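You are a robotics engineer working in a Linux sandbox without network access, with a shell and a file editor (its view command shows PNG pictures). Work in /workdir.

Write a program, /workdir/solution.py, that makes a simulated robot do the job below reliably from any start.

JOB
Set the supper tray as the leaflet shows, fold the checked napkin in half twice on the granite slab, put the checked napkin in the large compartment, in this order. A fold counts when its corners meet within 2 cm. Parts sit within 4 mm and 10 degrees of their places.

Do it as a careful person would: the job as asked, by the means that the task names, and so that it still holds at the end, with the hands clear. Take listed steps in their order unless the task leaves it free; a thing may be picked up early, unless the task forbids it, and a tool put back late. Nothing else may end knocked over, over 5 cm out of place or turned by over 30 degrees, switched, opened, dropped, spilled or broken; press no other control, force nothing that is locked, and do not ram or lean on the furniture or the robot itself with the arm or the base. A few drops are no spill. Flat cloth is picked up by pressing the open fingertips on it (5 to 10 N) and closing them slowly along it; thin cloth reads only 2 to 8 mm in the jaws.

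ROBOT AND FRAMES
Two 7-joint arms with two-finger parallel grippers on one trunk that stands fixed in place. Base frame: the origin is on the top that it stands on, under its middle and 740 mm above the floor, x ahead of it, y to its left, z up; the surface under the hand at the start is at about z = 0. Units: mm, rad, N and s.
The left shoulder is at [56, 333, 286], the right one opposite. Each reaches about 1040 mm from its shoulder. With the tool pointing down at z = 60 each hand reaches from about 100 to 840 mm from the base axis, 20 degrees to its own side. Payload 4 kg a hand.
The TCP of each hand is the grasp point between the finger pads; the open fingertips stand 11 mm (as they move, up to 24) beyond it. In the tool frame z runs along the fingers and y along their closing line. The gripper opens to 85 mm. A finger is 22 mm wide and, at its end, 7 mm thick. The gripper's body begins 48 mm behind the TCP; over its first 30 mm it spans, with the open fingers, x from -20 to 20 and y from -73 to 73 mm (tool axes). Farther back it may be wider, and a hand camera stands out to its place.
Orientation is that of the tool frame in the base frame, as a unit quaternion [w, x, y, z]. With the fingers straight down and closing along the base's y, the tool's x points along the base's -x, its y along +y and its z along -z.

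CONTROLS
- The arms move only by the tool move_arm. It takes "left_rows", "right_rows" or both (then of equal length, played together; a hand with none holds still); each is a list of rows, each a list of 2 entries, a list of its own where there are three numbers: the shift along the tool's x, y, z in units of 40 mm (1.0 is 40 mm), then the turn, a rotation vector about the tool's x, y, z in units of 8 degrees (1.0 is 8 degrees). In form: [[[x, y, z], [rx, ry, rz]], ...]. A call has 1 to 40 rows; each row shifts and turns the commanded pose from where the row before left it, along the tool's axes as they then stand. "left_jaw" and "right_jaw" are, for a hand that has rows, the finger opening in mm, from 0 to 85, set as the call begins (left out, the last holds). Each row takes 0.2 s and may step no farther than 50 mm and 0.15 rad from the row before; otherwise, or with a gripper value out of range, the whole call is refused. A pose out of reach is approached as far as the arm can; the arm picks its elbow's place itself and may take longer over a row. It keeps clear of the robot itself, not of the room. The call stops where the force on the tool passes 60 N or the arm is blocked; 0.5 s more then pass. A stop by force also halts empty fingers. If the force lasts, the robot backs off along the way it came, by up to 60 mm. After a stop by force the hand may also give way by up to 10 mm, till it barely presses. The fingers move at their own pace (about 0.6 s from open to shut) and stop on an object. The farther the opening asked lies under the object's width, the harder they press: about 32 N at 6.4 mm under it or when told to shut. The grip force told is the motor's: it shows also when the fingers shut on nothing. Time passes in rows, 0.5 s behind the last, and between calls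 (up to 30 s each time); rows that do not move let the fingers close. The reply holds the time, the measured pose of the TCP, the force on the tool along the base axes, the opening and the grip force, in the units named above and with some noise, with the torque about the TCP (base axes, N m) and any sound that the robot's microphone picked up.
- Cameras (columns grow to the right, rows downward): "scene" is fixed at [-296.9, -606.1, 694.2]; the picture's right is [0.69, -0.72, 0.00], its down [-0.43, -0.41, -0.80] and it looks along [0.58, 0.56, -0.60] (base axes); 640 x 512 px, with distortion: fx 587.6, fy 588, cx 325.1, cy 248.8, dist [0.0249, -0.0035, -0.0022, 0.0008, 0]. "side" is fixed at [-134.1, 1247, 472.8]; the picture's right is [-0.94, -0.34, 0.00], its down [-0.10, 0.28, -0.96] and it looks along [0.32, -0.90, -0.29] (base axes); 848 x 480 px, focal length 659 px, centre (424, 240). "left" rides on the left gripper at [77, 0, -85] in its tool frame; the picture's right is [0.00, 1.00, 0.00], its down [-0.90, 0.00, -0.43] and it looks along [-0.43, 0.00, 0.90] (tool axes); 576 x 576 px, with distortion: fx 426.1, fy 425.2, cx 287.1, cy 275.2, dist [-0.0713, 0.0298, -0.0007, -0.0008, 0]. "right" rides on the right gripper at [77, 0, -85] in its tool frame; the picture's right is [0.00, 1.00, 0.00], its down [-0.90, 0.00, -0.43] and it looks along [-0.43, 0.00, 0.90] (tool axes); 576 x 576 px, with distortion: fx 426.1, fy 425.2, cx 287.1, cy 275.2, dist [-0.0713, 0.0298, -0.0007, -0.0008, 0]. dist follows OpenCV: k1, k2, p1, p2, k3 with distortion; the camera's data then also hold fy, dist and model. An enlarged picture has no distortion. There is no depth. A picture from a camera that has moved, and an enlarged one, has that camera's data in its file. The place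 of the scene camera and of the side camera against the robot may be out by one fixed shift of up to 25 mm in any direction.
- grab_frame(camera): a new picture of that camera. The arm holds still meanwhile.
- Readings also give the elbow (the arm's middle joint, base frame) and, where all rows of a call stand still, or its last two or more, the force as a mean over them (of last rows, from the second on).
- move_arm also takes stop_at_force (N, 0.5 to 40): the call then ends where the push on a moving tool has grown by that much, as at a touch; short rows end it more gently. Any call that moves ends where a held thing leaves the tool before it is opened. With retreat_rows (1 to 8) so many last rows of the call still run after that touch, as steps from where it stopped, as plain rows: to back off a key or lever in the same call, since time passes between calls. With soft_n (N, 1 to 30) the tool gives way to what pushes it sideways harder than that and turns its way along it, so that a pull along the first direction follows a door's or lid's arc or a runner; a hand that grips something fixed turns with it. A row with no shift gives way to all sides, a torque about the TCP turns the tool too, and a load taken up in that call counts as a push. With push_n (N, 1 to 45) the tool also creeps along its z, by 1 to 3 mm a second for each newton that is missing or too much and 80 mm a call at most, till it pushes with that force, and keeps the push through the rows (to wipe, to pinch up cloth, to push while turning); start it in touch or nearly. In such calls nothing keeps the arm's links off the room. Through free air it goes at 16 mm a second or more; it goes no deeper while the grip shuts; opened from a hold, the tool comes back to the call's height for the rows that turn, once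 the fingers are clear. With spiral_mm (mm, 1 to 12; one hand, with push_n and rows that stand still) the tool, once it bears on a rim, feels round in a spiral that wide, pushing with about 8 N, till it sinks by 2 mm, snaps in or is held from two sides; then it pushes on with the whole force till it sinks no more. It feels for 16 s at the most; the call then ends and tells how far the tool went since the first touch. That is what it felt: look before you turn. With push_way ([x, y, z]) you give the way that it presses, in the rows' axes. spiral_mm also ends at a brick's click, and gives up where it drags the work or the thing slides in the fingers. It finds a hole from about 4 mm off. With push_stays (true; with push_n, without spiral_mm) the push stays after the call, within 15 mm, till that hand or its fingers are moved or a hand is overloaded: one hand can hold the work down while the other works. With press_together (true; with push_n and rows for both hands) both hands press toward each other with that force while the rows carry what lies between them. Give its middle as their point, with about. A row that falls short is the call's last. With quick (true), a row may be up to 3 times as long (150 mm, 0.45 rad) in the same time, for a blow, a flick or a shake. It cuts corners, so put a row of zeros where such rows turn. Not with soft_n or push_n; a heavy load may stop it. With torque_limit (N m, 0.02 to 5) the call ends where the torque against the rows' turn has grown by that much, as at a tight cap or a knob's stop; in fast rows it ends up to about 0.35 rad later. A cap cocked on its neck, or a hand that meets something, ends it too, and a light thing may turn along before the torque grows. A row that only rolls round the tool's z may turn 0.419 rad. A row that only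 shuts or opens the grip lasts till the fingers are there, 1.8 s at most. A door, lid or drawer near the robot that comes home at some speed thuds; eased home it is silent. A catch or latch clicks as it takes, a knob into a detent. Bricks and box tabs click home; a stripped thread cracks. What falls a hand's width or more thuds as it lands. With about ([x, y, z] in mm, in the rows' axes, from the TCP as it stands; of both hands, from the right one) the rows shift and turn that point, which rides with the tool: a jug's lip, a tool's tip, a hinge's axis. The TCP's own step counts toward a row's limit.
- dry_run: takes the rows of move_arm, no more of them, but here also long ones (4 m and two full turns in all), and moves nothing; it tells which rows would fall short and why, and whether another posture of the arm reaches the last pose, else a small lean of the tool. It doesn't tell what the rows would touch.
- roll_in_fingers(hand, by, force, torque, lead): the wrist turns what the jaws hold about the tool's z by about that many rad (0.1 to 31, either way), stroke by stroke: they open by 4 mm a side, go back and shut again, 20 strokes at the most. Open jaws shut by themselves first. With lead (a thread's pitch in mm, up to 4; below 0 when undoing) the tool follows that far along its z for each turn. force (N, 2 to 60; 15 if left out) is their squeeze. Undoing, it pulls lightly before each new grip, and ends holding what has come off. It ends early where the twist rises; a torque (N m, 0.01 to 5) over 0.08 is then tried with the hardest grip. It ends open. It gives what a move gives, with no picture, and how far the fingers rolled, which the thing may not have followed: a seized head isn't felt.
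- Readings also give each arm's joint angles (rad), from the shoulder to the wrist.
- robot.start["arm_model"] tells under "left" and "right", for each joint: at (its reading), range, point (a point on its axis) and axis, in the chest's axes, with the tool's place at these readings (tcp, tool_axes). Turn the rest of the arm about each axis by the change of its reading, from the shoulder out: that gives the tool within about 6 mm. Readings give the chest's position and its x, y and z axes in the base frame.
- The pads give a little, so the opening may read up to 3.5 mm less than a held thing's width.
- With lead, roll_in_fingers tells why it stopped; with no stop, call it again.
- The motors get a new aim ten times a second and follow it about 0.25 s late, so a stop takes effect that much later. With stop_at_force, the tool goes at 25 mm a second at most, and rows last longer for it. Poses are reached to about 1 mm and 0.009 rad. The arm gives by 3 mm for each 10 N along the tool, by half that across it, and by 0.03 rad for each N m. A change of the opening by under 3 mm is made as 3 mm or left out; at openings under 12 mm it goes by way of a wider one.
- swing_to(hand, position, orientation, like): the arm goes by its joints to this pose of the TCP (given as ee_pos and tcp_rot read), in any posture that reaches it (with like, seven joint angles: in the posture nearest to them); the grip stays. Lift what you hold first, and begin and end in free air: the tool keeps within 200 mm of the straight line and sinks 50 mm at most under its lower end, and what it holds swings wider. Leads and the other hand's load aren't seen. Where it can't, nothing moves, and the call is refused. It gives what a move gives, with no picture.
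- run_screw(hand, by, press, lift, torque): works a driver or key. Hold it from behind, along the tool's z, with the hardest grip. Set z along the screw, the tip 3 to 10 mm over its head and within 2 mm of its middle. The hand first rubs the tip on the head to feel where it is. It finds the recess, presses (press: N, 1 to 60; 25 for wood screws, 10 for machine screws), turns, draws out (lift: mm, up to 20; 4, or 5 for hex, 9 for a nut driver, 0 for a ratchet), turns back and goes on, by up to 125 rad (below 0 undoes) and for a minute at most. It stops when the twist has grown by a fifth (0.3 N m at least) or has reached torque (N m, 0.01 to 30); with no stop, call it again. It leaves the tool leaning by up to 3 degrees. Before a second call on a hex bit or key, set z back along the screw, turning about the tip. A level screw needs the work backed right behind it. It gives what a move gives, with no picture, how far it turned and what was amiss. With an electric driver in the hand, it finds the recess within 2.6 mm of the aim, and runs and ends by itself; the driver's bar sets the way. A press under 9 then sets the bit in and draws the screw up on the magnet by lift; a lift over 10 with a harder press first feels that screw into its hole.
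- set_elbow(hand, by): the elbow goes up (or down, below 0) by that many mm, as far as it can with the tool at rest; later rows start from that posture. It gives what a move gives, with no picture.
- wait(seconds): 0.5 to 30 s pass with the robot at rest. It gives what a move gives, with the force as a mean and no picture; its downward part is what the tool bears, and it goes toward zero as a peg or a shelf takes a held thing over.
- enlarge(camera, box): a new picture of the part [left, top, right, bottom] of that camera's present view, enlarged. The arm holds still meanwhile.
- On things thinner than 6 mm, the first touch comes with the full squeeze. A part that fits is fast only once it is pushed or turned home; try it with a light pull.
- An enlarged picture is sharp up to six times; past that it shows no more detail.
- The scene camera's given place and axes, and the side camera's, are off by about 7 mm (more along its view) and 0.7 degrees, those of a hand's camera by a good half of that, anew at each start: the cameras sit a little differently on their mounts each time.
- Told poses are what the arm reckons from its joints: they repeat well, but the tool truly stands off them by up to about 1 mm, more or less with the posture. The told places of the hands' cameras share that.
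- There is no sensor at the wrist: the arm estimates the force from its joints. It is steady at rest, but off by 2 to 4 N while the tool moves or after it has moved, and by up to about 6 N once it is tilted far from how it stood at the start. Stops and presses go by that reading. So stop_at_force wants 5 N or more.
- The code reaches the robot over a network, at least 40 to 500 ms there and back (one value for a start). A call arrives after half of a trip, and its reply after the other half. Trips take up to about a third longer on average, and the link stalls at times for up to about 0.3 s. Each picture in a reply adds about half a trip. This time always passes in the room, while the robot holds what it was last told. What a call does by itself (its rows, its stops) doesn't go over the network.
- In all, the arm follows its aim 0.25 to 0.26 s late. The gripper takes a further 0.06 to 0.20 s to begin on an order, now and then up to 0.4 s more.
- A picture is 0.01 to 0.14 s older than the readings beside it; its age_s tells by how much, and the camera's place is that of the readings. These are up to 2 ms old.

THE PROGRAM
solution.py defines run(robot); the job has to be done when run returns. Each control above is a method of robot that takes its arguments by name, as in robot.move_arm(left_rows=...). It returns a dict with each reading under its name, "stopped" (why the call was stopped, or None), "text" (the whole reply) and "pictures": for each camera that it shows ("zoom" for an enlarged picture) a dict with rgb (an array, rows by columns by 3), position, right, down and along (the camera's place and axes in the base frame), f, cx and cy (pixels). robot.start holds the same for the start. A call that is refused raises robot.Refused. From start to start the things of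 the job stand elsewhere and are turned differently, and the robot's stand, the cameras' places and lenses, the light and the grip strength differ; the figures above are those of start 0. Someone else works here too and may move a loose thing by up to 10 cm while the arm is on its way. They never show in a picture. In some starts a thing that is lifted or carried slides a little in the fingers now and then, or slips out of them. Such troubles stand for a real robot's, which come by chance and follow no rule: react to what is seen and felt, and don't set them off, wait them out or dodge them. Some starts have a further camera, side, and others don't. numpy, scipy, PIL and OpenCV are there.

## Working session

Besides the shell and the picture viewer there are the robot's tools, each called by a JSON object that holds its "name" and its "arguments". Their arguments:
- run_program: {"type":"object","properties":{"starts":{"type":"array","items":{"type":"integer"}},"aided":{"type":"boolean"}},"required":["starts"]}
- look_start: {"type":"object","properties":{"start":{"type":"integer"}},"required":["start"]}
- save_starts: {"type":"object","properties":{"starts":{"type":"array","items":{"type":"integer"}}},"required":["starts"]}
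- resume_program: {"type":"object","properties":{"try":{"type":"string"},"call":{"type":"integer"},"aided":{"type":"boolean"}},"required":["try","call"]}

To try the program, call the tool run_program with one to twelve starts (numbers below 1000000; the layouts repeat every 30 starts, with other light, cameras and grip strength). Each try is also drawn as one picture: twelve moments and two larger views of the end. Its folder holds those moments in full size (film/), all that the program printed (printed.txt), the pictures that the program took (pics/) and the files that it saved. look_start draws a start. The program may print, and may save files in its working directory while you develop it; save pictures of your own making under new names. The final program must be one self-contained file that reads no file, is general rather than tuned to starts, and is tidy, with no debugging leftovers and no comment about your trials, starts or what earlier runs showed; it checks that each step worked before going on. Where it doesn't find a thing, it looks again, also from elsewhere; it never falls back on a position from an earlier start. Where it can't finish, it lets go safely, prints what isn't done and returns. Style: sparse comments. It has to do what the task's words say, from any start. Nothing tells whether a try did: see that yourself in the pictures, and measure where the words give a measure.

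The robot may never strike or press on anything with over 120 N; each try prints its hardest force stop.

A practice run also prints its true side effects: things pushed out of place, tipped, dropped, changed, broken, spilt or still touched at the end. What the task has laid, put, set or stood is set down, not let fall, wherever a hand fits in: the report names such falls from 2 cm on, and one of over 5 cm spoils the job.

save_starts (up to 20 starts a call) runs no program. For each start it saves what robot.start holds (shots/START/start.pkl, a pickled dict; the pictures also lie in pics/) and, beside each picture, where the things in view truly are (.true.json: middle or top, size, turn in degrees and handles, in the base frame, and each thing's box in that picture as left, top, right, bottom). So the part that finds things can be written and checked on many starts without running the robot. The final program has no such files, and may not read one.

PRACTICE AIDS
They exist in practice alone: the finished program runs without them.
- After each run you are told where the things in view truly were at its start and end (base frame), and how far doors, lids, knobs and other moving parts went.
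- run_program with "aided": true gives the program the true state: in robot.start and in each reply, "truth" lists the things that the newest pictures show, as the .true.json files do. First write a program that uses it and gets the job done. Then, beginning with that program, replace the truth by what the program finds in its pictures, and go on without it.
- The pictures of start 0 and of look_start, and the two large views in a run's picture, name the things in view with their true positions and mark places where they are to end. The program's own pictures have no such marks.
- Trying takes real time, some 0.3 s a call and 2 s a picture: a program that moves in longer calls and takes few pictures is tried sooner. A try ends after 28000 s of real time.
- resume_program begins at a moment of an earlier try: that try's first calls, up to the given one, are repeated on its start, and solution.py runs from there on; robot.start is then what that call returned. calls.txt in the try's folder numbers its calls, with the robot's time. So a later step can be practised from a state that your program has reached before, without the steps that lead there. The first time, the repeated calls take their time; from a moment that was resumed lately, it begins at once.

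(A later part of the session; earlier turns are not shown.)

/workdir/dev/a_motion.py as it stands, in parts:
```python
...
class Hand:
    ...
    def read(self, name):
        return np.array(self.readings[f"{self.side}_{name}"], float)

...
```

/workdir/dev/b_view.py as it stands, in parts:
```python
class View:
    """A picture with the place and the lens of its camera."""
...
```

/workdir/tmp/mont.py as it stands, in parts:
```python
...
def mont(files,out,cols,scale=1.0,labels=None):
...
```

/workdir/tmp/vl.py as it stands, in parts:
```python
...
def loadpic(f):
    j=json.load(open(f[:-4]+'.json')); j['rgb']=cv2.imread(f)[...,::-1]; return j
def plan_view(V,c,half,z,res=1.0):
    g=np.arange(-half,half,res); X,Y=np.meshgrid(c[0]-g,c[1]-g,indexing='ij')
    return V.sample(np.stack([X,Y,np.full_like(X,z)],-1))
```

```bash
cd /workdir; cat dev/xl.py dev/xm.py dev/x12.py; cat tmp/s2.sh tmp/vl.py tmp/runm.py
```

```text
import os, time, pickle
np.set_printoptions(precision=1, suppress=True, linewidth=200)
LOG = open('log.txt', 'a')
def log(*a):
    print(*a, file=LOG, flush=True)
def start_no():
    return int(os.getcwd().split('start')[-1].split('_')[0])
_call = Hand.call
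def _logged(self, control, **k):
    t = time.time()
    r = _call(self, control, **k); h = self.side
    if h+'_ee_pos' in r:
        known = ('_ee_pos','_tcp_rot','_ft_force','_torque','_finger_gap','_grasp_force','_joint angles','_elbow','chest','time','joints allow','mean force')
        extra = [l[:200] for l in r['text'].split('\n') if not any(x in l.split(':')[0] for x in known)]
        log('%.1f' % r['time'], control, h, {a: (len(v) if 'rows' in a and not isinstance(v, int) else v) for a, v in k.items() if a not in ('hand','position','orientation','like')}, '->', r[h+'_ee_pos'], 'F', r[h+'_ft_force'], 'gap', r[h+'_finger_gap'], r[h+'_grasp_force'], 'q', np.round(r[h+'_joint angles'], 2).tolist(), extra or '', 'real %.1f' % (time.time()-t))
    return r
Hand.call = _logged
def truth(H, name):
    for t in H.readings.get('truth', []):
        if t['name'] == name: return t
def zoom_at(H, cam, P, size):
    c = H.robot.start['pictures'][cam]
    d = np.array(P, float) - c['position']; z = d @ c['along']
    u, v = c['cx'] + c['f']*(d @ c['right'])/z, c['cy'] + c['f']*(d @ c['down'])/z
    h, w = c['rgb'].shape[:2]; a = min(w/2, size/2*c['f']/z); b = a*h/w
    u = np.clip(u, a, w-a); v = np.clip(v, b, h-b)
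    return H.call('enlarge', camera=cam, box=[int(x) for x in (u-a, v-b, u+a, v+b)])['pictures']['zoom']
def pic(H, cam=None):
    return H.call('grab_frame', camera=cam or H.side)['pictures'][cam or H.side]
def nap(H, tag=''):
    t = truth(H, 'checked napkin')
    s = 'NAP %s %s top %s open %s' % (tag, np.array(t['own_corners']).astype(int).tolist(), t['top_z'], t['lies_open'])
    log(s)
    return np.array(t['own_corners'])
def goto(H, poses, jaw=None, safe=170):
    p, r = H.pose
    if p[2] < safe - 5: H.move([(at(p, safe), r)], jaw=jaw)
    first = (at(poses[0][0], max(safe, poses[0][0][2])), poses[0][1])
    q, s = H.chain.plan([first] + poses, H.joints)
    log('plan strain', s)
    direct = H.chain.follow(H.joints[None], subdivide(H.pose, [first] + poses, 40))[0]
    if direct < min(s + 0.2, 0.9):
        H.move([first], jaw=jaw)
    else:
        H.swing(first, q)
        if jaw is not None: H.stay(1, jaw=jaw)
def best(H, options):
    res = [(H.chain.plan(o, H.joints)[1] + c, i) for i, (c, o) in enumerate(options)]
    log('options', [round(r[0], 2) for r in res])
    return min(res)[1]
def arc(g, e, Hh, R0, R1, n=16, z0=9.5, zend=20, shape=1.0):
    g = at(g, z0); e = at(e, z0); rv = Rotation.from_matrix(R1 @ R0.T).as_rotvec()
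    out = []
    for i in range(1, n+1):
        s = i/n; u = (1-np.cos(np.pi*s))/2
        R = Rotation.from_rotvec(rv*s).as_matrix() @ R0
        out.append((g + (e-g)*u + UP*(Hh*abs(np.sin(np.pi*s))**shape + (zend-z0)*s) - TIP*R[:, 2], R))
    return out
def pinch(H, g, R, jaw=36, force=7, z=9.5):
    p = at(g, z) - reach_of_tips(jaw)*R[:, 2]
    H.move([(p + 40*UP, R)], jaw=jaw)
    H.move([(p + 2*UP, R)], step=20)
    H.stay(2, push_n=force)
    H.stay(2, push_n=force, jaw=0)
    log('pinched', H.gap)
def overview(H, mid, tag, z=300):
    opts = [(0.002*abs(y), [(at(mid, z) + 100*way(y)*0.35, tool(y, -22))]) for y in (0, 90, -90, 180)]
    o = opts[best(H, opts)][1]
    goto(H, o, jaw=85)
    pic(H)
    return nap(H, tag)
def inward(H, g, R):
    """lean the tool as much as the reach asks"""
    d = at(g, 0) - at(H.chain.base, 0); r = norm(d)
    ax = np.cross(UP, unit(d))
    if r < 265: return turn(ax, np.degrees(np.arcsin((265-r)/330))) @ R
    if r > 690: return turn(ax, -np.degrees(np.arcsin((r-690)/330))) @ R
    return R
def carry(H, g, e, close_dir, Hh, tilt, jaw=36, z=9.5, zend=22, spin=0, mid=None, force=7, shots=(), shape=1.0, opening=22):
    ax = np.cross(UP, unit(at(e, 0) - at(g, 0)))
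    opts = []
    for t in (tilt, tilt*0.7, tilt*0.4, 0):
        for yaw in (close_dir + 90, close_dir - 90):
            R0 = inward(H, g, tool(yaw)); R1 = inward(H, e, turn(ax, t) @ tool(yaw + spin))
            opts.append((0.02*(tilt - t), [(at(g, z) - TIP*R0[:, 2], R0)] + arc(g, e, Hh, R0, R1, z0=z, zend=zend, shape=shape)))
    W = opts[best(H, opts)][1]
    goto(H, W, jaw=jaw, safe=130)
    pinch(H, g, W[0][1], jaw, force, z)
    if 'grip' in shots: pic(H)
    H.move(W[1:9])
    if 'mid' in shots: zoom_at(H, 'scene', mid + 40*UP, 560); nap(H, 'mid')
    H.move(W[9:])
    if 'end' in shots: pic(H); nap(H, 'end')
    H.stay(1, jaw=opening)
    p, R = H.pose
    H.move([(p - 25*R[:, 2], R), (p - 25*R[:, 2] + 70*UP, R)], step=25)
def profile(g, e, R0, pts, z0=9.5):
    """pts: (distance along (negative: from the end), height, tilt)"""
    g = at(g, z0); e = at(e, z0); d = unit(e-g); L = norm(e-g); ax = np.cross(UP, d)
    out = []
    for s, h, t in pts:
        R = turn(ax, t) @ R0
        out.append((g + d*(s if s < 1000 - 500 else L + s - 1000) + UP*h - TIP*R[:, 2], R))
    return out
def run_profile(H, g, e, close_dir, pts, jaw=36, z=9.5, force=7, mid=None, shots=(), opening=22, step=30):
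    opts = [(0, profile(g, e, inward(H, g, tool(yaw)), [(0, 0, 0)] + pts, z)) for yaw in (close_dir+90, close_dir-90)]
    W = opts[best(H, opts)][1]
    goto(H, W, jaw=jaw, safe=130)
    pinch(H, g, W[0][1], jaw, force, z)
    k = 1
    for i in list(shots) + [len(W)-1]:
        if i >= k: H.move(W[k:i+1], step=step)
        k = i+1
        if i in shots: zoom_at(H, 'scene', mid + 40*UP, 520); nap(H, 'mid')
    H.stay(1, jaw=opening)
    p, R = H.pose
    H.move([(p - 25*R[:, 2], R), (p - 25*R[:, 2] + 70*UP, R)], step=25)
def roll_poses(K1, u, v, L, G, phi0, phi1, h, tilt, flip, z0=9.5, zend=10, over=0):
    """fold line: first parallel at phi1, then pivots about the side edge's middle"""
    n = lambda f: np.sin(np.radians(f))*u + np.cos(np.radians(f))*v
    g = at(K1, z0) + G[0]*u + G[1]*v
    dist = lambda f: 2*((L/2 - G[1])*np.cos(np.radians(f)) - G[0]*np.sin(np.radians(f)))
    def pose(d, f, hh, t, hd):
        c = n(hd); R = turn(np.cross(UP, c), t) @ tool(heading(c) + flip)
        return (g + d*n(f) + hh*UP - TIP*R[:, 2], R)
    D = dist(phi1); out = [pose(0, phi0, 0, 0, phi0)]
    hh = min(h, 45)
    out.append(pose(hh*0.3, phi0, hh*0.6, tilt*0.6, phi0))
    out.append(pose(hh*0.9, (phi0+phi1)/2, hh, tilt, phi1))
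    out.append(pose(D*0.6, phi1, h, tilt, 2*phi1 - phi0))
    out.append(pose(D - h*h/D, phi1, h, tilt, 2*phi1 - phi0))
    for s in np.linspace(0, 1, 7)[1:]:
        f = phi1*(1-s); hs = h if s < 0.8 else (h*0.75 if s < 0.9 else zend)
        out.append(pose(dist(f) - hs*hs/dist(f) + over*s, f, hs, tilt, 2*f - phi0))
    return out
def local(C, K1, u, v):
    return [[int(round((c-K1) @ u)), int(round((c-K1) @ v)), int(c[2])] for c in C]
def roll2(K1, u, v, L, G, phi1, h, tilt, flip, k=1.0, turn_at=1.0, z0=9.5, zend=12, over=0, rise=45):
    """G heads off at phi1 till turn_at of the way, then the fold line comes round to square"""
    n = lambda f: np.sin(np.radians(f))*u + np.cos(np.radians(f))*v
    g = at(K1, z0) + G[0]*u + G[1]*v
    dist = lambda f: 2*((L/2 - G[1])*np.cos(np.radians(f)) - G[0]*np.sin(np.radians(f)))
    def pose(d, f, hh, t):
        c = n(k*f); R = turn(np.cross(UP, c), t) @ tool(heading(c) + flip)
        return (g + d*n(f) + hh*UP - TIP*R[:, 2], R)
    D = dist(phi1)*turn_at; D0 = dist(0) + over
    out = [pose(0, 0, 0, 0), pose(rise*0.3, 0, rise*0.6, tilt*0.6), pose(rise*0.9, phi1/2, rise, tilt), pose(max(D, 60), phi1, (h+rise)/2, tilt)]
    for s in np.linspace(0, 1, 7)[1:]:
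        f = phi1*(1-s); hs = h if s < 0.9 else zend
        out.append(pose(max(D, 60) + (D0 - max(D, 60))*s, f, hs, tilt))
    return out
def wipe(H, p, q, force=4, yaw=None):
    opts = [(0, [(at(p, 36), tool(y)), (at(q, 36), tool(y))]) for y in (heading(q-p) + 90, heading(q-p) - 90, heading(q-p), heading(q-p)+180)]
    W = opts[best(H, opts)][1]; R = W[0][1]
    goto(H, W, jaw=0, safe=100)
    H.move([(at(p, 40), R)], step=25)
    H.stay(2, push_n=force)
    z = H.pose[0][2]
    H.move([(at(q, z), R)], step=8, push_n=force)
    H.move([(at(H.pose[0], 100), R)], step=25)
def release(H, opening=22):
    H.stay(1, jaw=opening)
    p, R = H.pose
    H.move([(p + 8*UP - 12*R[:, 2], R), (p - 25*R[:, 2] + 70*UP, R)], step=25)
def track(pts, flip, z0=9.5):
    """pts: (fingertip xy, height, closing heading, tilt)"""
    out = []
    for p, h, hd, t in pts:
        R = turn(np.cross(UP, way(hd)), t) @ tool(hd + flip)
        out.append((at(p, z0 + h) - TIP*R[:, 2], R))
    return out
def do(H, pts, jaw=36, z=9.5, force=7, stops=(), cb=None, step=25, flips=(90, -90)):
    opts = [(0, track(pts, f)) for f in flips]
    W = opts[best(H, opts)][1]
    goto(H, W, jaw=jaw, safe=130)
    pinch(H, pts[0][0], W[0][1], jaw, force, z)
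    k = 1
    for i in list(stops) + [len(W)-1]:
        if i >= k: H.move(W[k:i+1], step=step)
        k = i+1
        if cb: cb(i)
    release(H)
class Frame:
    def __init__(s, H, K1, K2, v, order): s.H, s.K1, s.u, s.v, s.order = H, at(K1, 0), unit(at(K2-K1, 0)), v, order
    def P(s, a, b): return s.K1 + a*s.u + b*s.v
    def n(s, f): return np.sin(np.radians(f))*s.u + np.cos(np.radians(f))*s.v
    def hd(s, f): return heading(s.n(f))
    def note(s, tag):
        t = truth(s.H, 'checked napkin'); c = np.array(t['own_corners'])[s.order]
        L = np.array(local(c, s.K1, s.u, s.v))
        log('LOC', tag, L.tolist(), t['top_z'], t['lies_open'], 'K1-K3', (L[0]-L[2])[:2], 'K2-K4', (L[1]-L[3])[:2]); return c
from itertools import combinations
def own(H): return np.array(truth(H, 'checked napkin')['own_corners'])
def spread(H, tag):
    t = truth(H, 'checked napkin'); c = np.array(t['own_corners'])
    log('LOC', tag, 'spread %.0f' % max(norm(a-b) for a, b in combinations(c, 2)), (c - c.mean(0)).round().astype(int).tolist(), 'top', t['top_z'], 'open', t['lies_open'], 'centre', t['centre'])
def fold(H, F, L, a, jaw, inset, phi1, h, k, last, du, dv, force=7, z=9.5, target=None, tag=''):
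    tilt = 45; m = inset + jaw/2
    g = F.P(a, inset)
    D = 2*((L/2 - m - 2)*np.cos(np.radians(phi1)) - a*np.sin(np.radians(phi1))) + (m - inset - 18)*0
    def path(end):
        D0 = norm(end - g); f0 = np.degrees(np.arctan2((end-g) @ F.u, (end-g) @ F.v))
        pts = [(g, 0, F.hd(0), 0), (g + 13*F.n(0), 27, F.hd(k*phi1*0.3), 27), (g + 40*F.n(phi1/2), 45, F.hd(k*phi1*0.7), tilt), (g + D*F.n(phi1), 30 + (h-20), F.hd(k*phi1), tilt)]
        for s in np.linspace(0, 1, 7)[1:]:
            f = phi1 + (f0-phi1)*s
            pts.append((g + (D + (D0-D)*s)*F.n(f), h if s < 0.9 else 12, F.hd(k*phi1*(1-s) + last*s), min(tilt, 30 + 45*(1-s))))
        return pts
    end = F.P(a - 15, L - jaw/2 - 4 - m)
    fl = (90, -90)[best(H, [(0, track(path(end), f, z)) for f in (90, -90)])]
    W = track(path(end), fl, z)
    goto(H, W, jaw=jaw, safe=130)
    pinch(H, g, W[0][1], jaw, force, z)
    if H.gap < 1.4: H.stay(1, jaw=jaw); log('LOC missed'); return False
    H.move(W[1:4], step=25); pic(H); F.note('mid')
    K3 = target()
    end = at(K3, 0) + (a + du)*F.u + (dv - m)*F.v
    W = track(path(end), fl, z)
    H.move(W[4:], step=25); pic(H); F.note('held')
    release(H)
    return True
def track5(pts, flip, z0):
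    out = []
    for p, h, hd, t, *r in pts:
        R = turn(np.cross(UP, way(hd)), t) @ turn(way(hd), r[0] if r else 0) @ tool(hd + flip)
        out.append((at(p, z0 + h) - TIP*R[:, 2], R))
    return out
def rollpath(F, g, end, D, phi1, h, k, last, tilt, t0=0, tend=30, roll=0, rise=45):
    D0 = norm(at(end - g, 0)); f0 = np.degrees(np.arctan2((end-g) @ F.u, (end-g) @ F.v))
    pts = [(g, 0, F.hd(0), t0, roll), (g + 0.3*rise*F.n(0), 0.6*rise, F.hd(k*phi1*0.3), t0 + (tilt-t0)*0.6, roll*0.6), (g + 0.9*rise*F.n(phi1/2), rise, F.hd(k*phi1*0.7), tilt, roll*0.3), (g + D*F.n(phi1), (rise + h)/2, F.hd(k*phi1), tilt)]
    for s in np.linspace(0, 1, 7)[1:]:
        f = phi1 + (f0-phi1)*s
        pts.append((g + (D + (D0-D)*s)*F.n(f), h if s < 0.9 else 14, F.hd(k*phi1*(1-s) + last*s), min(tilt, tend + 45*(1-s))))
    return pts
def fold1(H, order=(1, 2, 0, 3), last=-8, a=74, inset=17):
    C = own(H); order = list(order); K = C[order]
    u = unit(at(K[1]-K[0], 0)); v = at(K[2]-K[0], 0); v = unit(v - (v @ u)*u)
    F = Frame(H, K[0], K[1], v, order)
    ok = fold(H, F, 323, a, 36, inset, 24, 20, 2, last, 2, 6, target=lambda: own(H)[order[2]])
    K = F.note('one')
    return F, K, ok and max(norm(K[0]-K[2]), norm(K[1]-K[3])) < 40
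V = [('edge', 0, 0, 58, 10), ('edge', 0, -4, 58, 10), ('edge', 0, -8, 45, 15), ('edge', 1, -4, 58, 10), ('edge', 0, -5, 75, 0),
     ('loop', 0, 0, 18, 20), ('loop', 0, 25, 18, 20), ('loop', 0, 25, 12, 5), ('loop', 0, 12, 30, 12), ('lift', 14, 44, 0, 0), ('lift', 14, 60, 25, 0), ('lift', 35, 60, 15, 0)]
def lay(e, d, ell, tilt, drag=30, h_end=10, roll=0):
    hd = heading(d); s = e - (ell + drag)*d
    return [(s, ell + 25, hd, 0, roll), (s + 15*d, ell + 3, hd, tilt*0.3, roll), (s + (25 + ell*0.35)*d, ell*0.68, hd, tilt*0.7, roll), (e - ell*0.3*d, ell*0.33, hd, tilt, roll*0.6), (e, h_end, hd, tilt, 0)]
def lift(H, F, K, b, jaw, roll):
    K1, K2, K3, K4 = K; d = -unit(at(K4-K3, 0)); w = F.v; hd = heading(d); sg = np.sign(np.cross(d, UP) @ w)
    M = at((K3 + K4)/2, 0) - (152 - b)*w; ell = np.hypot(161 - jaw/2, 155 - b); e = at((K3 + K4)/2, 0) - 130*w + 110*d
    pts = [(M, 0, hd, 0, 0), (M + 5*w, 60, hd, 0, sg*roll*0.3), (M + 30*w, 140, hd, 0, sg*roll*0.7), (M + 70*w, ell + 30, hd, 0, sg*roll)] + lay(e, d, ell, 35, 40, 10, sg*roll)
    fl = (90, -90)[best(H, [(0, track5(pts, f, 10.5)) for f in (90, -90)])]
    W = track5(pts, fl, 10.5)
    goto(H, W, jaw=jaw, safe=130)
    pinch(H, M, W[0][1], jaw, 8, 10.5); pic(H); F.note('grip')
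    H.move(W[1:4], step=25); spread(H, 'hang'); zoom_at(H, 'scene', H.pose[0] - 100*UP, 400)
    H.move(W[4:5], step=25); H.stay(2)
    H.move(W[5:], step=25); spread(H, 'held'); zoom_at(H, 'scene', H.pose[0] - 30*UP, 400)
    release(H, 30)
    overview(H, e - 100*d, 'two'); F.note('two'); spread(H, 'two')
def run(robot):
    H = Hand(robot, dict(robot.start), 'right'); s = start_no(); i = (s//30) % 12
    kind, far, t0, a, phi = V[i]; log('variant', V[i])
    F, (K1, K2, K3, K4), ok = fold1(H, [1, 0, 2, 3])
    if not ok: return
    if kind == 'lift': return lift(H, F, (K1, K2, K3, K4), far, t0, a)
    if far: K1, K2, K3, K4 = K2, K1, K4, K3
    idx = ([1, 2, 0, 3], [0, 3, 1, 2])[far]
    v = unit(at(K4-K3, 0)); u = -F.v; u = unit(u - (u @ v)*v)
    target = lambda: at(own(H)[idx[2:]].mean(0), 0)
    if kind == 'edge':
        base = at(K3, 0) + min(0, (K1-K3) @ v)*v; G = Frame(H, base, base + u, v, idx); jaw = 38; inset = 15; m = inset + jaw/2
        g = G.P(a, inset); D = 2*((161 - m - 2)*np.cos(np.radians(phi)) - a*np.sin(np.radians(phi)))*0.85
        ends = lambda T: T + a*u - (m - 4)*v
        path = lambda T, tilt: rollpath(G, g, ends(T), D, phi, 25, 2, -8, tilt, t0, min(30, tilt))
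        opts = [(t, f) for t in (45, 38, 30) for f in (90, -90)]
    else:
        base = at((K1 + K3)/2, 0) + (150 if far else 156)*u; G = Frame(H, base, base - u, v, idx); jaw = 44
        sg = np.sign(np.cross(v, UP) @ u)
        g = G.P(15, a); D = 2*((161 - a)*np.cos(np.radians(phi)) - 15*np.sin(np.radians(phi)))*0.85
        ends = lambda T: T + 140*u - (a + 2)*v
        path = lambda T, tilt: rollpath(G, g, ends(T), D, phi, 30, 2, 0, tilt, -10, tilt, roll=sg*t0)
        opts = [(t, 0) for t in (55, 45, 38, 30)]
    T0 = target() - 18*v
    tilt, fl = opts[best(H, [(0.02*(60 - t) + 5*(H.chain.plan(track5(path(T0, t), f, 10.5), H.joints)[1] > 0.9), track5(path(T0, t), f, 10.5)) for t, f in opts])]
    log('variant tilt', tilt)
    W = track5(path(T0, tilt), fl, 10.5)
    goto(H, W, jaw=jaw, safe=130)
    if kind == 'edge':
        pinch(H, g, W[0][1], jaw, 8, 10.5)
    else:
        p, R = W[0]; p = p + (3 + (jaw/2 + 7)*np.sin(np.radians(t0)) - 2)*UP
        H.move([(p + 40*UP, R)], jaw=jaw); H.move([(p, R)], step=15); H.stay(2, jaw=0); log('pinched', H.gap)
    pic(H); G.note('grip')
    H.move(W[1:4], step=25); zoom_at(H, 'scene', H.pose[0] - 30*UP, 380); G.note('mid')
    W = track5(path(target(), tilt), fl, 10.5)
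    H.move(W[4:], step=25); zoom_at(H, 'scene', H.pose[0] - 30*UP, 380); G.note('held')
    release(H, 28)
    overview(H, target() - 40*v + 60*u, 'two'); G.note('two'); spread(H, 'two')
#!/bin/bash
for d in $(ls -d /workdir/runs/$1_start* | sort -t t -k3 -V); do echo -n "== ${d##*start} "; grep -E "^variant|^pinched|^LOC ($2)|stopped" $d/log.txt | sed -E 's/^[0-9.]+ move_arm.*\[.(stopped|right hand|left hand)/\1/; s/\[\[.*\]\]//; s/centre.*//; s/^LOC //; s/ +/ /g' | cut -c1-70 | tr '\n' ';' ; echo; done
import json,cv2,numpy as np,glob,sys
PIXEL=0.5
exec(open('/workdir/dev/a_motion.py').read()); exec(open('/workdir/dev/b_view.py').read())
sys.path.insert(0,'/workdir/tmp'); from mont import mont
np.set_printoptions(precision=1, suppress=True, linewidth=200)
def loadpic(f):
    j=json.load(open(f[:-4]+'.json')); j['rgb']=cv2.imread(f)[...,::-1]; return j
def plan_view(V,c,half,z,res=1.0):
    g=np.arange(-half,half,res); X,Y=np.meshgrid(c[0]-g,c[1]-g,indexing='ij')
    return V.sample(np.stack([X,Y,np.full_like(X,z)],-1))
import sys,glob; sys.path.insert(0,'/workdir/tmp')
from mont import mont
import cv2
# usage: runm.py run starts(comma) indices(comma) size
run,starts,idx,size=sys.argv[1],sys.argv[2].split(','),[int(i) for i in sys.argv[3].split(',')],int(sys.argv[4])
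cols=int(sys.argv[5]) if len(sys.argv)>5 else len(idx)
fs=[];L=[]
for s in starts:
    g=sorted(f for f in glob.glob(f'/workdir/runs/{run}_start{s}/pics/*.png') if '/000_' not in f)
    for i in idx:
        try: im=cv2.imread(g[i])
        except IndexError: im=cv2.imread(g[-1])*0
        fs.append(cv2.resize(im,(size,size*im.shape[0]//im.shape[1]),interpolation=cv2.INTER_AREA)); L.append(f'{s}:{i}')
mont(fs,'/workdir/tmp/m1.png',cols,1.0,L)
```

```bash
cd /workdir; cat runs/015_start2524/log.txt | cut -c1-260; ls runs/015_start2524/pics; echo; cat runs/014_start2161/log.txt | head -20 | cut -c1-260; python3 -c "
import json
for s in (3,4,5,12):
    t=json.load(open(f'shots/{s}/pics/000_right.true.json'))
    t=t if isinstance(t,list) else t.get('things',t)
    print([x for x in t if 'napkin' in x['name']])
"
```

```text
variant ('edge', 0, 0, 58, 10)
options [0.42, 0.41]
plan strain 0.42593065551179604
14.8 swing_to right {} -> [220.1, -672.5, 129.7] F [0.9, 0.2, 1.1] gap 85.1 0.1 q [-1.57, 0.48, -0.59, 1.98, 0.38, 0.79, 2.31]  real 18.8
16.1 move_arm right {'right_rows': 1, 'right_jaw': 36.0} -> [220.1, -672.5, 129.7] F [0.9, 0.3, 1.1] gap 35.8 0.0 q [-1.56, 0.48, -0.59, 1.98, 0.38, 0.79, 2.31]  real 4.0
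17.1 move_arm right {'right_rows': 2, 'right_jaw': 36.0} -> [221.4, -672.0, 72.1] F [0.4, 0.2, 2.7] gap 35.8 0.0 q [-1.5, 0.6, -0.5, 2.04, 0.47, 0.62, 2.22]  real 1.4
18.1 move_arm right {'right_rows': 2} -> [220.5, -672.2, 33.7] F [0.6, 2.3, 1.6] gap 35.8 0.0 q [-1.43, 0.67, -0.42, 2.07, 0.55, 0.51, 2.15]  real 4.5
19.1 move_arm right {'right_rows': 2, 'push_n': 7} -> [220.7, -672.6, 32.1] F [-0.1, 1.1, 3.8] gap 35.8 0.3 q [-1.42, 0.68, -0.41, 2.07, 0.56, 0.5, 2.15]  real 5.1
20.5 move_arm right {'right_rows': 2, 'push_n': 7, 'right_jaw': 0.0} -> [221.0, -673.2, 33.4] F [1.0, -0.2, 7.2] gap 1.6 22.6 q [-1.43, 0.67, -0.41, 2.07, 0.55, 0.51, 2.15]  real 8.5
pinched 1.6
24.1 move_arm right {'right_rows': 15} -> [385.8, -594.2, 54.3] F [-0.5, 2.5, 0.6] gap 1.6 22.6 q [-0.4, 0.94, -0.29, 1.71, 0.91, 1.27, 1.93]  real 22.0
LOC mid [[110, 211, 20], [324, 28, 16], [-20, 300, 9], [304, 308, 9]] 48.0 0.74 K1-K3 [130 -89] K2-K4 [  20 -280]
27.2 move_arm right {'right_rows': 12} -> [486.8, -697.5, 43.1] F [0.4, 1.3, 1.3] gap 1.6 22.8 q [-0.66, 1.29, -0.25, 0.61, 0.43, 1.76, 1.91]  real 22.6
LOC held [[23, 255, 9], [287, 319, 9], [-20, 303, 9], [303, 308, 9]] 41.0 0.52 K1-K3 [ 43 -48] K2-K4 [-16  11]
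28.4 move_arm right {'right_rows': 1, 'right_jaw': 22.0} -> [486.8, -697.5, 43.6] F [1.0, 1.5, 1.0] gap 22.1 0.0 q [-0.66, 1.28, -0.25, 0.63, 0.43, 1.74, 1.91]  real 6.5
29.8 move_arm right {'right_rows': 4} -> [499.2, -698.9, 134.7] F [0.1, 1.6, 0.1] gap 21.8 0.0 q [-0.63, 1.24, -0.24, 0.4, 0.43, 1.99, 1.99]  real 3.8
LOC one [[20, 254, 9], [287, 319, 9], [-20, 303, 9], [303, 308, 9]] 40.0 0.53 K1-K3 [ 40 -49] K2-K4 [-16  11]
000_left.json
000_left.png
000_right.json
000_right.png
000_scene.json
000_scene.png
000_side.json
000_side.png
010_right.json
010_right.png
013_right.json
013_right.png

variant -15 75 18 | 44 7 | 40 8 42
options [0.37, 1.07]
plan strain 0.3685485661255268
10.3 swing_to right {} -> [278.0, -943.5, 129.6] F [1.6, 0.8, -0.7] gap 85.2 0.0 q [-1.51, 1.12, -0.89, 0.84, 0.78, 1.44, 0.83]  real 15.7
11.7 move_arm right {'right_rows': 1, 'right_jaw': 36.0} -> [278.0, -943.3, 129.8] F [0.3, 1.4, -0.5] gap 36.4 0.1 q [-1.51, 1.12, -0.89, 0.84, 0.78, 1.44, 0.83]  real 3.1
12.8 move_arm right {'right_rows': 2, 'right_jaw': 36.0} -> [277.4, -943.1, 71.9] F [-0.4, 1.7, -1.6] gap 36.4 0.0 q [-1.53, 1.18, -0.89, 0.92, 0.83, 1.34, 0.8]  real 2.0
13.8 move_arm right {'right_rows': 2} -> [278.2, -943.5, 33.5] F [0.1, 0.9, -1.3] gap 36.4 0.1 q [-1.52, 1.23, -0.86, 0.94, 0.84, 1.27, 0.79]  real 2.7
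14.8 move_arm right {'right_rows': 2, 'push_n': 7} -> [278.1, -944.3, 31.7] F [-0.7, 0.3, 5.5] gap 36.8 0.5 q [-1.53, 1.23, -0.86, 0.94, 0.84, 1.26, 0.79]  real 3.7
16.3 move_arm right {'right_rows': 2, 'push_n': 7, 'right_jaw': 0.0} -> [279.1, -943.9, 33.1] F [-0.3, 2.5, 7.3] gap 2.0 33.9 q [-1.53, 1.23, -0.86, 0.95, 0.84, 1.26, 0.79]  real 7.3
pinched 2.0
20.7 move_arm right {'right_rows': 15} -> [362.9, -785.7, 51.5] F [-1.0, -0.3, -0.7] gap 2.0 34.5 q [-0.7, 1.04, -0.2, 1.38, 0.97, 1.26, -0.88]  real 26.5
LOC mid [[91, 219, 46], [329, 26, 24], [-19, 300, 9], [305, 312, 9]] 47.0 0.73 K1-K3 [110 -81] K2-K4 [  24 -286]
24.1 move_arm right {'right_rows': 12} -> [269.5, -679.7, 42.4] F [0.7, 0.2, -1.0] gap 2.0 33.7 q [-1.01, 0.65, -0.22, 2.44, 2.39, 0.55, -1.3]  real 25.3
LOC held [[-2, 231, 28], [295, 325, 9], [-20, 301, 9], [304, 313, 9]] 33.0 0.53 K1-K3 [ 18 -70] K2-K4 [-9 12]
25.4 move_arm right {'right_rows': 1, 'right_jaw': 22.0} -> [269.6, -680.0, 42.5] F [1.3, -0.4, -0.6] gap 22.0 0.0 q [-1.01, 0.65, -0.21, 2.44, 2.39, 0.55, -1.29]  real 5.5
27.9 move_arm right {'right_rows': 4} -> [267.0, -667.3, 133.1] F [1.1, 0.9, -0.8] gap 22.0 0.0 q [-0.6, 0.3, 0.27, 2.42, 1.7, 0.17, -0.61]  real 7.3
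options [inf, 0.18, inf, 0.36]
29.7 move_arm right {'right_rows': 1, 'right_jaw': 85.0} -> [266.6, -666.3, 169.6] F [0.7, 0.2, -1.0] gap 85.2 0.2 q [-0.68, 0.18, 0.17, 2.37, 1.06, 0.25, 0.06]  real 2.9
plan strain 0.0
33.3 move_arm right {'right_rows': 14, 'right_jaw': 85.0} -> [367.6, -768.8, 300.9] F [0.2, 0.1, -0.6] gap 85.2 0.0 q [-0.66, 0.35, 0.22, 1.52, 0.21, 0.99, -0.81]  real 6.3
[{'name': 'checked napkin', 'centre': [371.0, -594.0, 8.0], 'corners': [[202.0, -746.0, 9.0], [525.0, -759.0, 9.0], [532.0, -436.0, 9.0], [209.0, -422.0, 9.0]], 'top_z': 11.0, 'own_corners': [[209.0, -422.0, 9.0], [202.0, -746.0, 9.0], [525.0, -759.0, 9.0], [532.0, -436.0, 9.0]], 'lies_open': 1.0, 'box': [-20, -33, 391, 323]}]
[{'name': 'checked napkin', 'centre': [371.0, -594.0, 8.0], 'corners': [[202.0, -746.0, 9.0], [525.0, -759.0, 9.0], [532.0, -436.0, 9.0], [209.0, -422.0, 9.0]], 'top_z': 11.0, 'own_corners': [[209.0, -422.0, 9.0], [202.0, -746.0, 9.0], [525.0, -759.0, 9.0], [532.0, -436.0, 9.0]], 'lies_open': 1.0, 'box': [-22, -32, 411, 281]}]
[{'name': 'checked napkin', 'centre': [371.0, -594.0, 8.0], 'corners': [[202.0, -746.0, 9.0], [525.0, -759.0, 9.0], [532.0, -436.0, 9.0], [209.0, -422.0, 9.0]], 'top_z': 11.0, 'own_corners': [[209.0, -422.0, 9.0], [202.0, -746.0, 9.0], [525.0, -759.0, 9.0], [532.0, -436.0, 9.0]], 'lies_open': 1.0, 'box': [66, -31, 480, 295]}]
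[{'name': 'checked napkin', 'centre': [371.0, -594.0, 8.0], 'corners': [[202.0, -746.0, 9.0], [525.0, -759.0, 9.0], [532.0, -436.0, 9.0], [209.0, -422.0, 9.0]], 'top_z': 11.0, 'own_corners': [[209.0, -422.0, 9.0], [202.0, -746.0, 9.0], [525.0, -759.0, 9.0], [532.0, -436.0, 9.0]], 'lies_open': 1.0, 'box': [100, -32, 534, 268]}]
```

```bash
cd /workdir; ls runs/013_start1801/pics runs/012_start1441/pics runs/008_start3/pics; pip list 2>/dev/null | head -30; cat tmp/mont.py; cat tmp/mock.py
```

```text
runs/008_start3/pics:
000_left.json
000_left.png
000_right.json
000_right.png
000_scene.json
000_scene.png
000_side.json
000_side.png
009_right.json
009_right.png
011_right.json
011_right.png
021_right.json
021_right.png

runs/012_start1441/pics:
000_left.json
000_left.png
000_right.json
000_right.png
000_scene.json
000_scene.png
000_side.json
000_side.png
009_right.json
009_right.png
015_right.json
015_right.png

runs/013_start1801/pics:
000_left.json
000_left.png
000_right.json
000_right.png
000_scene.json
000_scene.png
000_side.json
000_side.png
010_right.json
010_right.png
013_right.json
013_right.png
021_right.json
021_right.png
030_right.json
030_right.png
033_right.json
033_right.png
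039_right.json
039_right.png
049_zoom.json
049_zoom.png
060_right.json
060_right.png
import sys,cv2,numpy as np
def mont(files,out,cols,scale=1.0,labels=None):
    ims=[cv2.imread(f) if isinstance(f,str) else f for f in files]
    ims=[cv2.resize(i,None,fx=scale,fy=scale,interpolation=cv2.INTER_AREA if scale<1 else cv2.INTER_CUBIC) for i in ims]
    h=max(i.shape[0] for i in ims);w=max(i.shape[1] for i in ims)
    rows=(len(ims)+cols-1)//cols
    M=np.zeros((rows*h,cols*w,3),np.uint8)
    for k,i in enumerate(ims):
        i=i.copy()
        if labels: cv2.putText(i,str(labels[k]),(4,18),0,0.6,(0,255,0),2)
        M[k//cols*h:k//cols*h+i.shape[0],k%cols*w:k%cols*w+i.shape[1]]=i
    cv2.imwrite(out,M)
if __name__=='__main__':
    out,cols,scale=sys.argv[1],int(sys.argv[2]),float(sys.argv[3])
    fs=sys.argv[4:]
    mont(fs,out,cols,scale,[f.split('/')[-1][:-4] for f in fs])
import pickle,sys,os,importlib.util,numpy as np
from scipy.spatial.transform import Rotation
spec=importlib.util.spec_from_file_location('solution','/workdir/solution.py')
os.makedirs('/workdir/tmp/mk_start%s'%sys.argv[1],exist_ok=True); os.chdir('/workdir/tmp/mk_start%s'%sys.argv[1]); open('log.txt','w').close()
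S=importlib.util.module_from_spec(spec); spec.loader.exec_module(S)
class Robot:
    class Refused(Exception): pass
    def __init__(s,n):
        s.start=pickle.load(open('/workdir/shots/%d/start.pkl'%(n%30),'rb')); s.r=dict(s.start); s.ch={h:S.Chain(s.start,h) for h in('left','right')}; s.n=0
        import json
        s.t0=[t for c in ('right','left','scene') for t in json.load(open('/workdir/shots/%d/pics/000_%s.true.json'%(n%30,c)))['things']]
        s.start['truth']=s.truth()
    def truth(s):
        out=[dict(t) for t in s.t0]
        for t in out:
            if t['name']=='checked napkin':
                c=np.array(t['own_corners'])
                if s.n>=1: c=np.array([c[3],c[2],c[2],c[3]])+[-20,0,0]
                if s.n>=2: c=np.array([c[0]]*4)+[0,-20,0]
                t['own_corners']=c.tolist()
        return out
    def out(s,text=''):
        s.r.update(text=text,stopped=None,truth=s.truth()); return dict(s.r)
    def put(s,h,p,R,q):
        x,y,z,w=Rotation.from_matrix(R).as_quat(); s.r[h+'_ee_pos']=p.round(1).tolist(); s.r[h+'_tcp_rot']=[w,x,y,z]; s.r[h+'_joint angles']=q.tolist()
    def move_arm(s,**k):
        for h in('left','right'):
            if h+'_rows' not in k: continue
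            if h+'_jaw' in k:
                if s.r[h+'_finger_gap']<5 and k[h+'_jaw']>5 and s.r[h+'_ee_pos'][2]<80: s.n+=1
                s.r[h+'_finger_gap']=max(k[h+'_jaw'],4.0)
            w,x,y,z=s.r[h+'_tcp_rot']; R=Rotation.from_quat([x,y,z,w]).as_matrix(); p=np.array(s.r[h+'_ee_pos']); q=np.array([s.r[h+'_joint angles']])
            assert 1<=len(k[h+'_rows'])<=40
            for d,r in k[h+'_rows']:
                assert np.linalg.norm(d)*40<=50 and np.linalg.norm(r)*8<=8.6
                p=p+R@np.array(d)*40; R=R@Rotation.from_rotvec(np.radians(8*np.array(r))).as_matrix(); q,_,_=s.ch[h].approach(q,(p,R),3)
            s.put(h,p,R,q[0])
        return s.out()
    def swing_to(s,hand,position,orientation,like):
        w,x,y,z=orientation; s.put(hand,np.array(position),Rotation.from_quat([x,y,z,w]).as_matrix(),np.array(like)); return s.out()
    def grab_frame(s,camera): return {'pictures':{camera:s.start['pictures'].get(camera)},'truth':s.truth(),'text':''}
    def enlarge(s,camera,box): return {'pictures':{'zoom':s.start['pictures'].get(camera)},'truth':s.truth(),'text':''}
S.run(Robot(int(sys.argv[1])))
```

```bash
cd /workdir; cat > tmp/t1.py <<'E'
exec(open('/workdir/tmp/vl.py').read())
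import pickle
ims=[]
for s in (3,12,26,27):
    V=View(loadpic(f'shots/{s}/pics/000_right.png'))
    im=plan_view(V,(371,-594),210,9.5,0.6)
    ims.append(np.ascontiguousarray(im[...,::-1]))
mont(ims,'tmp/m1.png',2,1.0)
E
python3 tmp/t1.py
```

```text
(no output)
```

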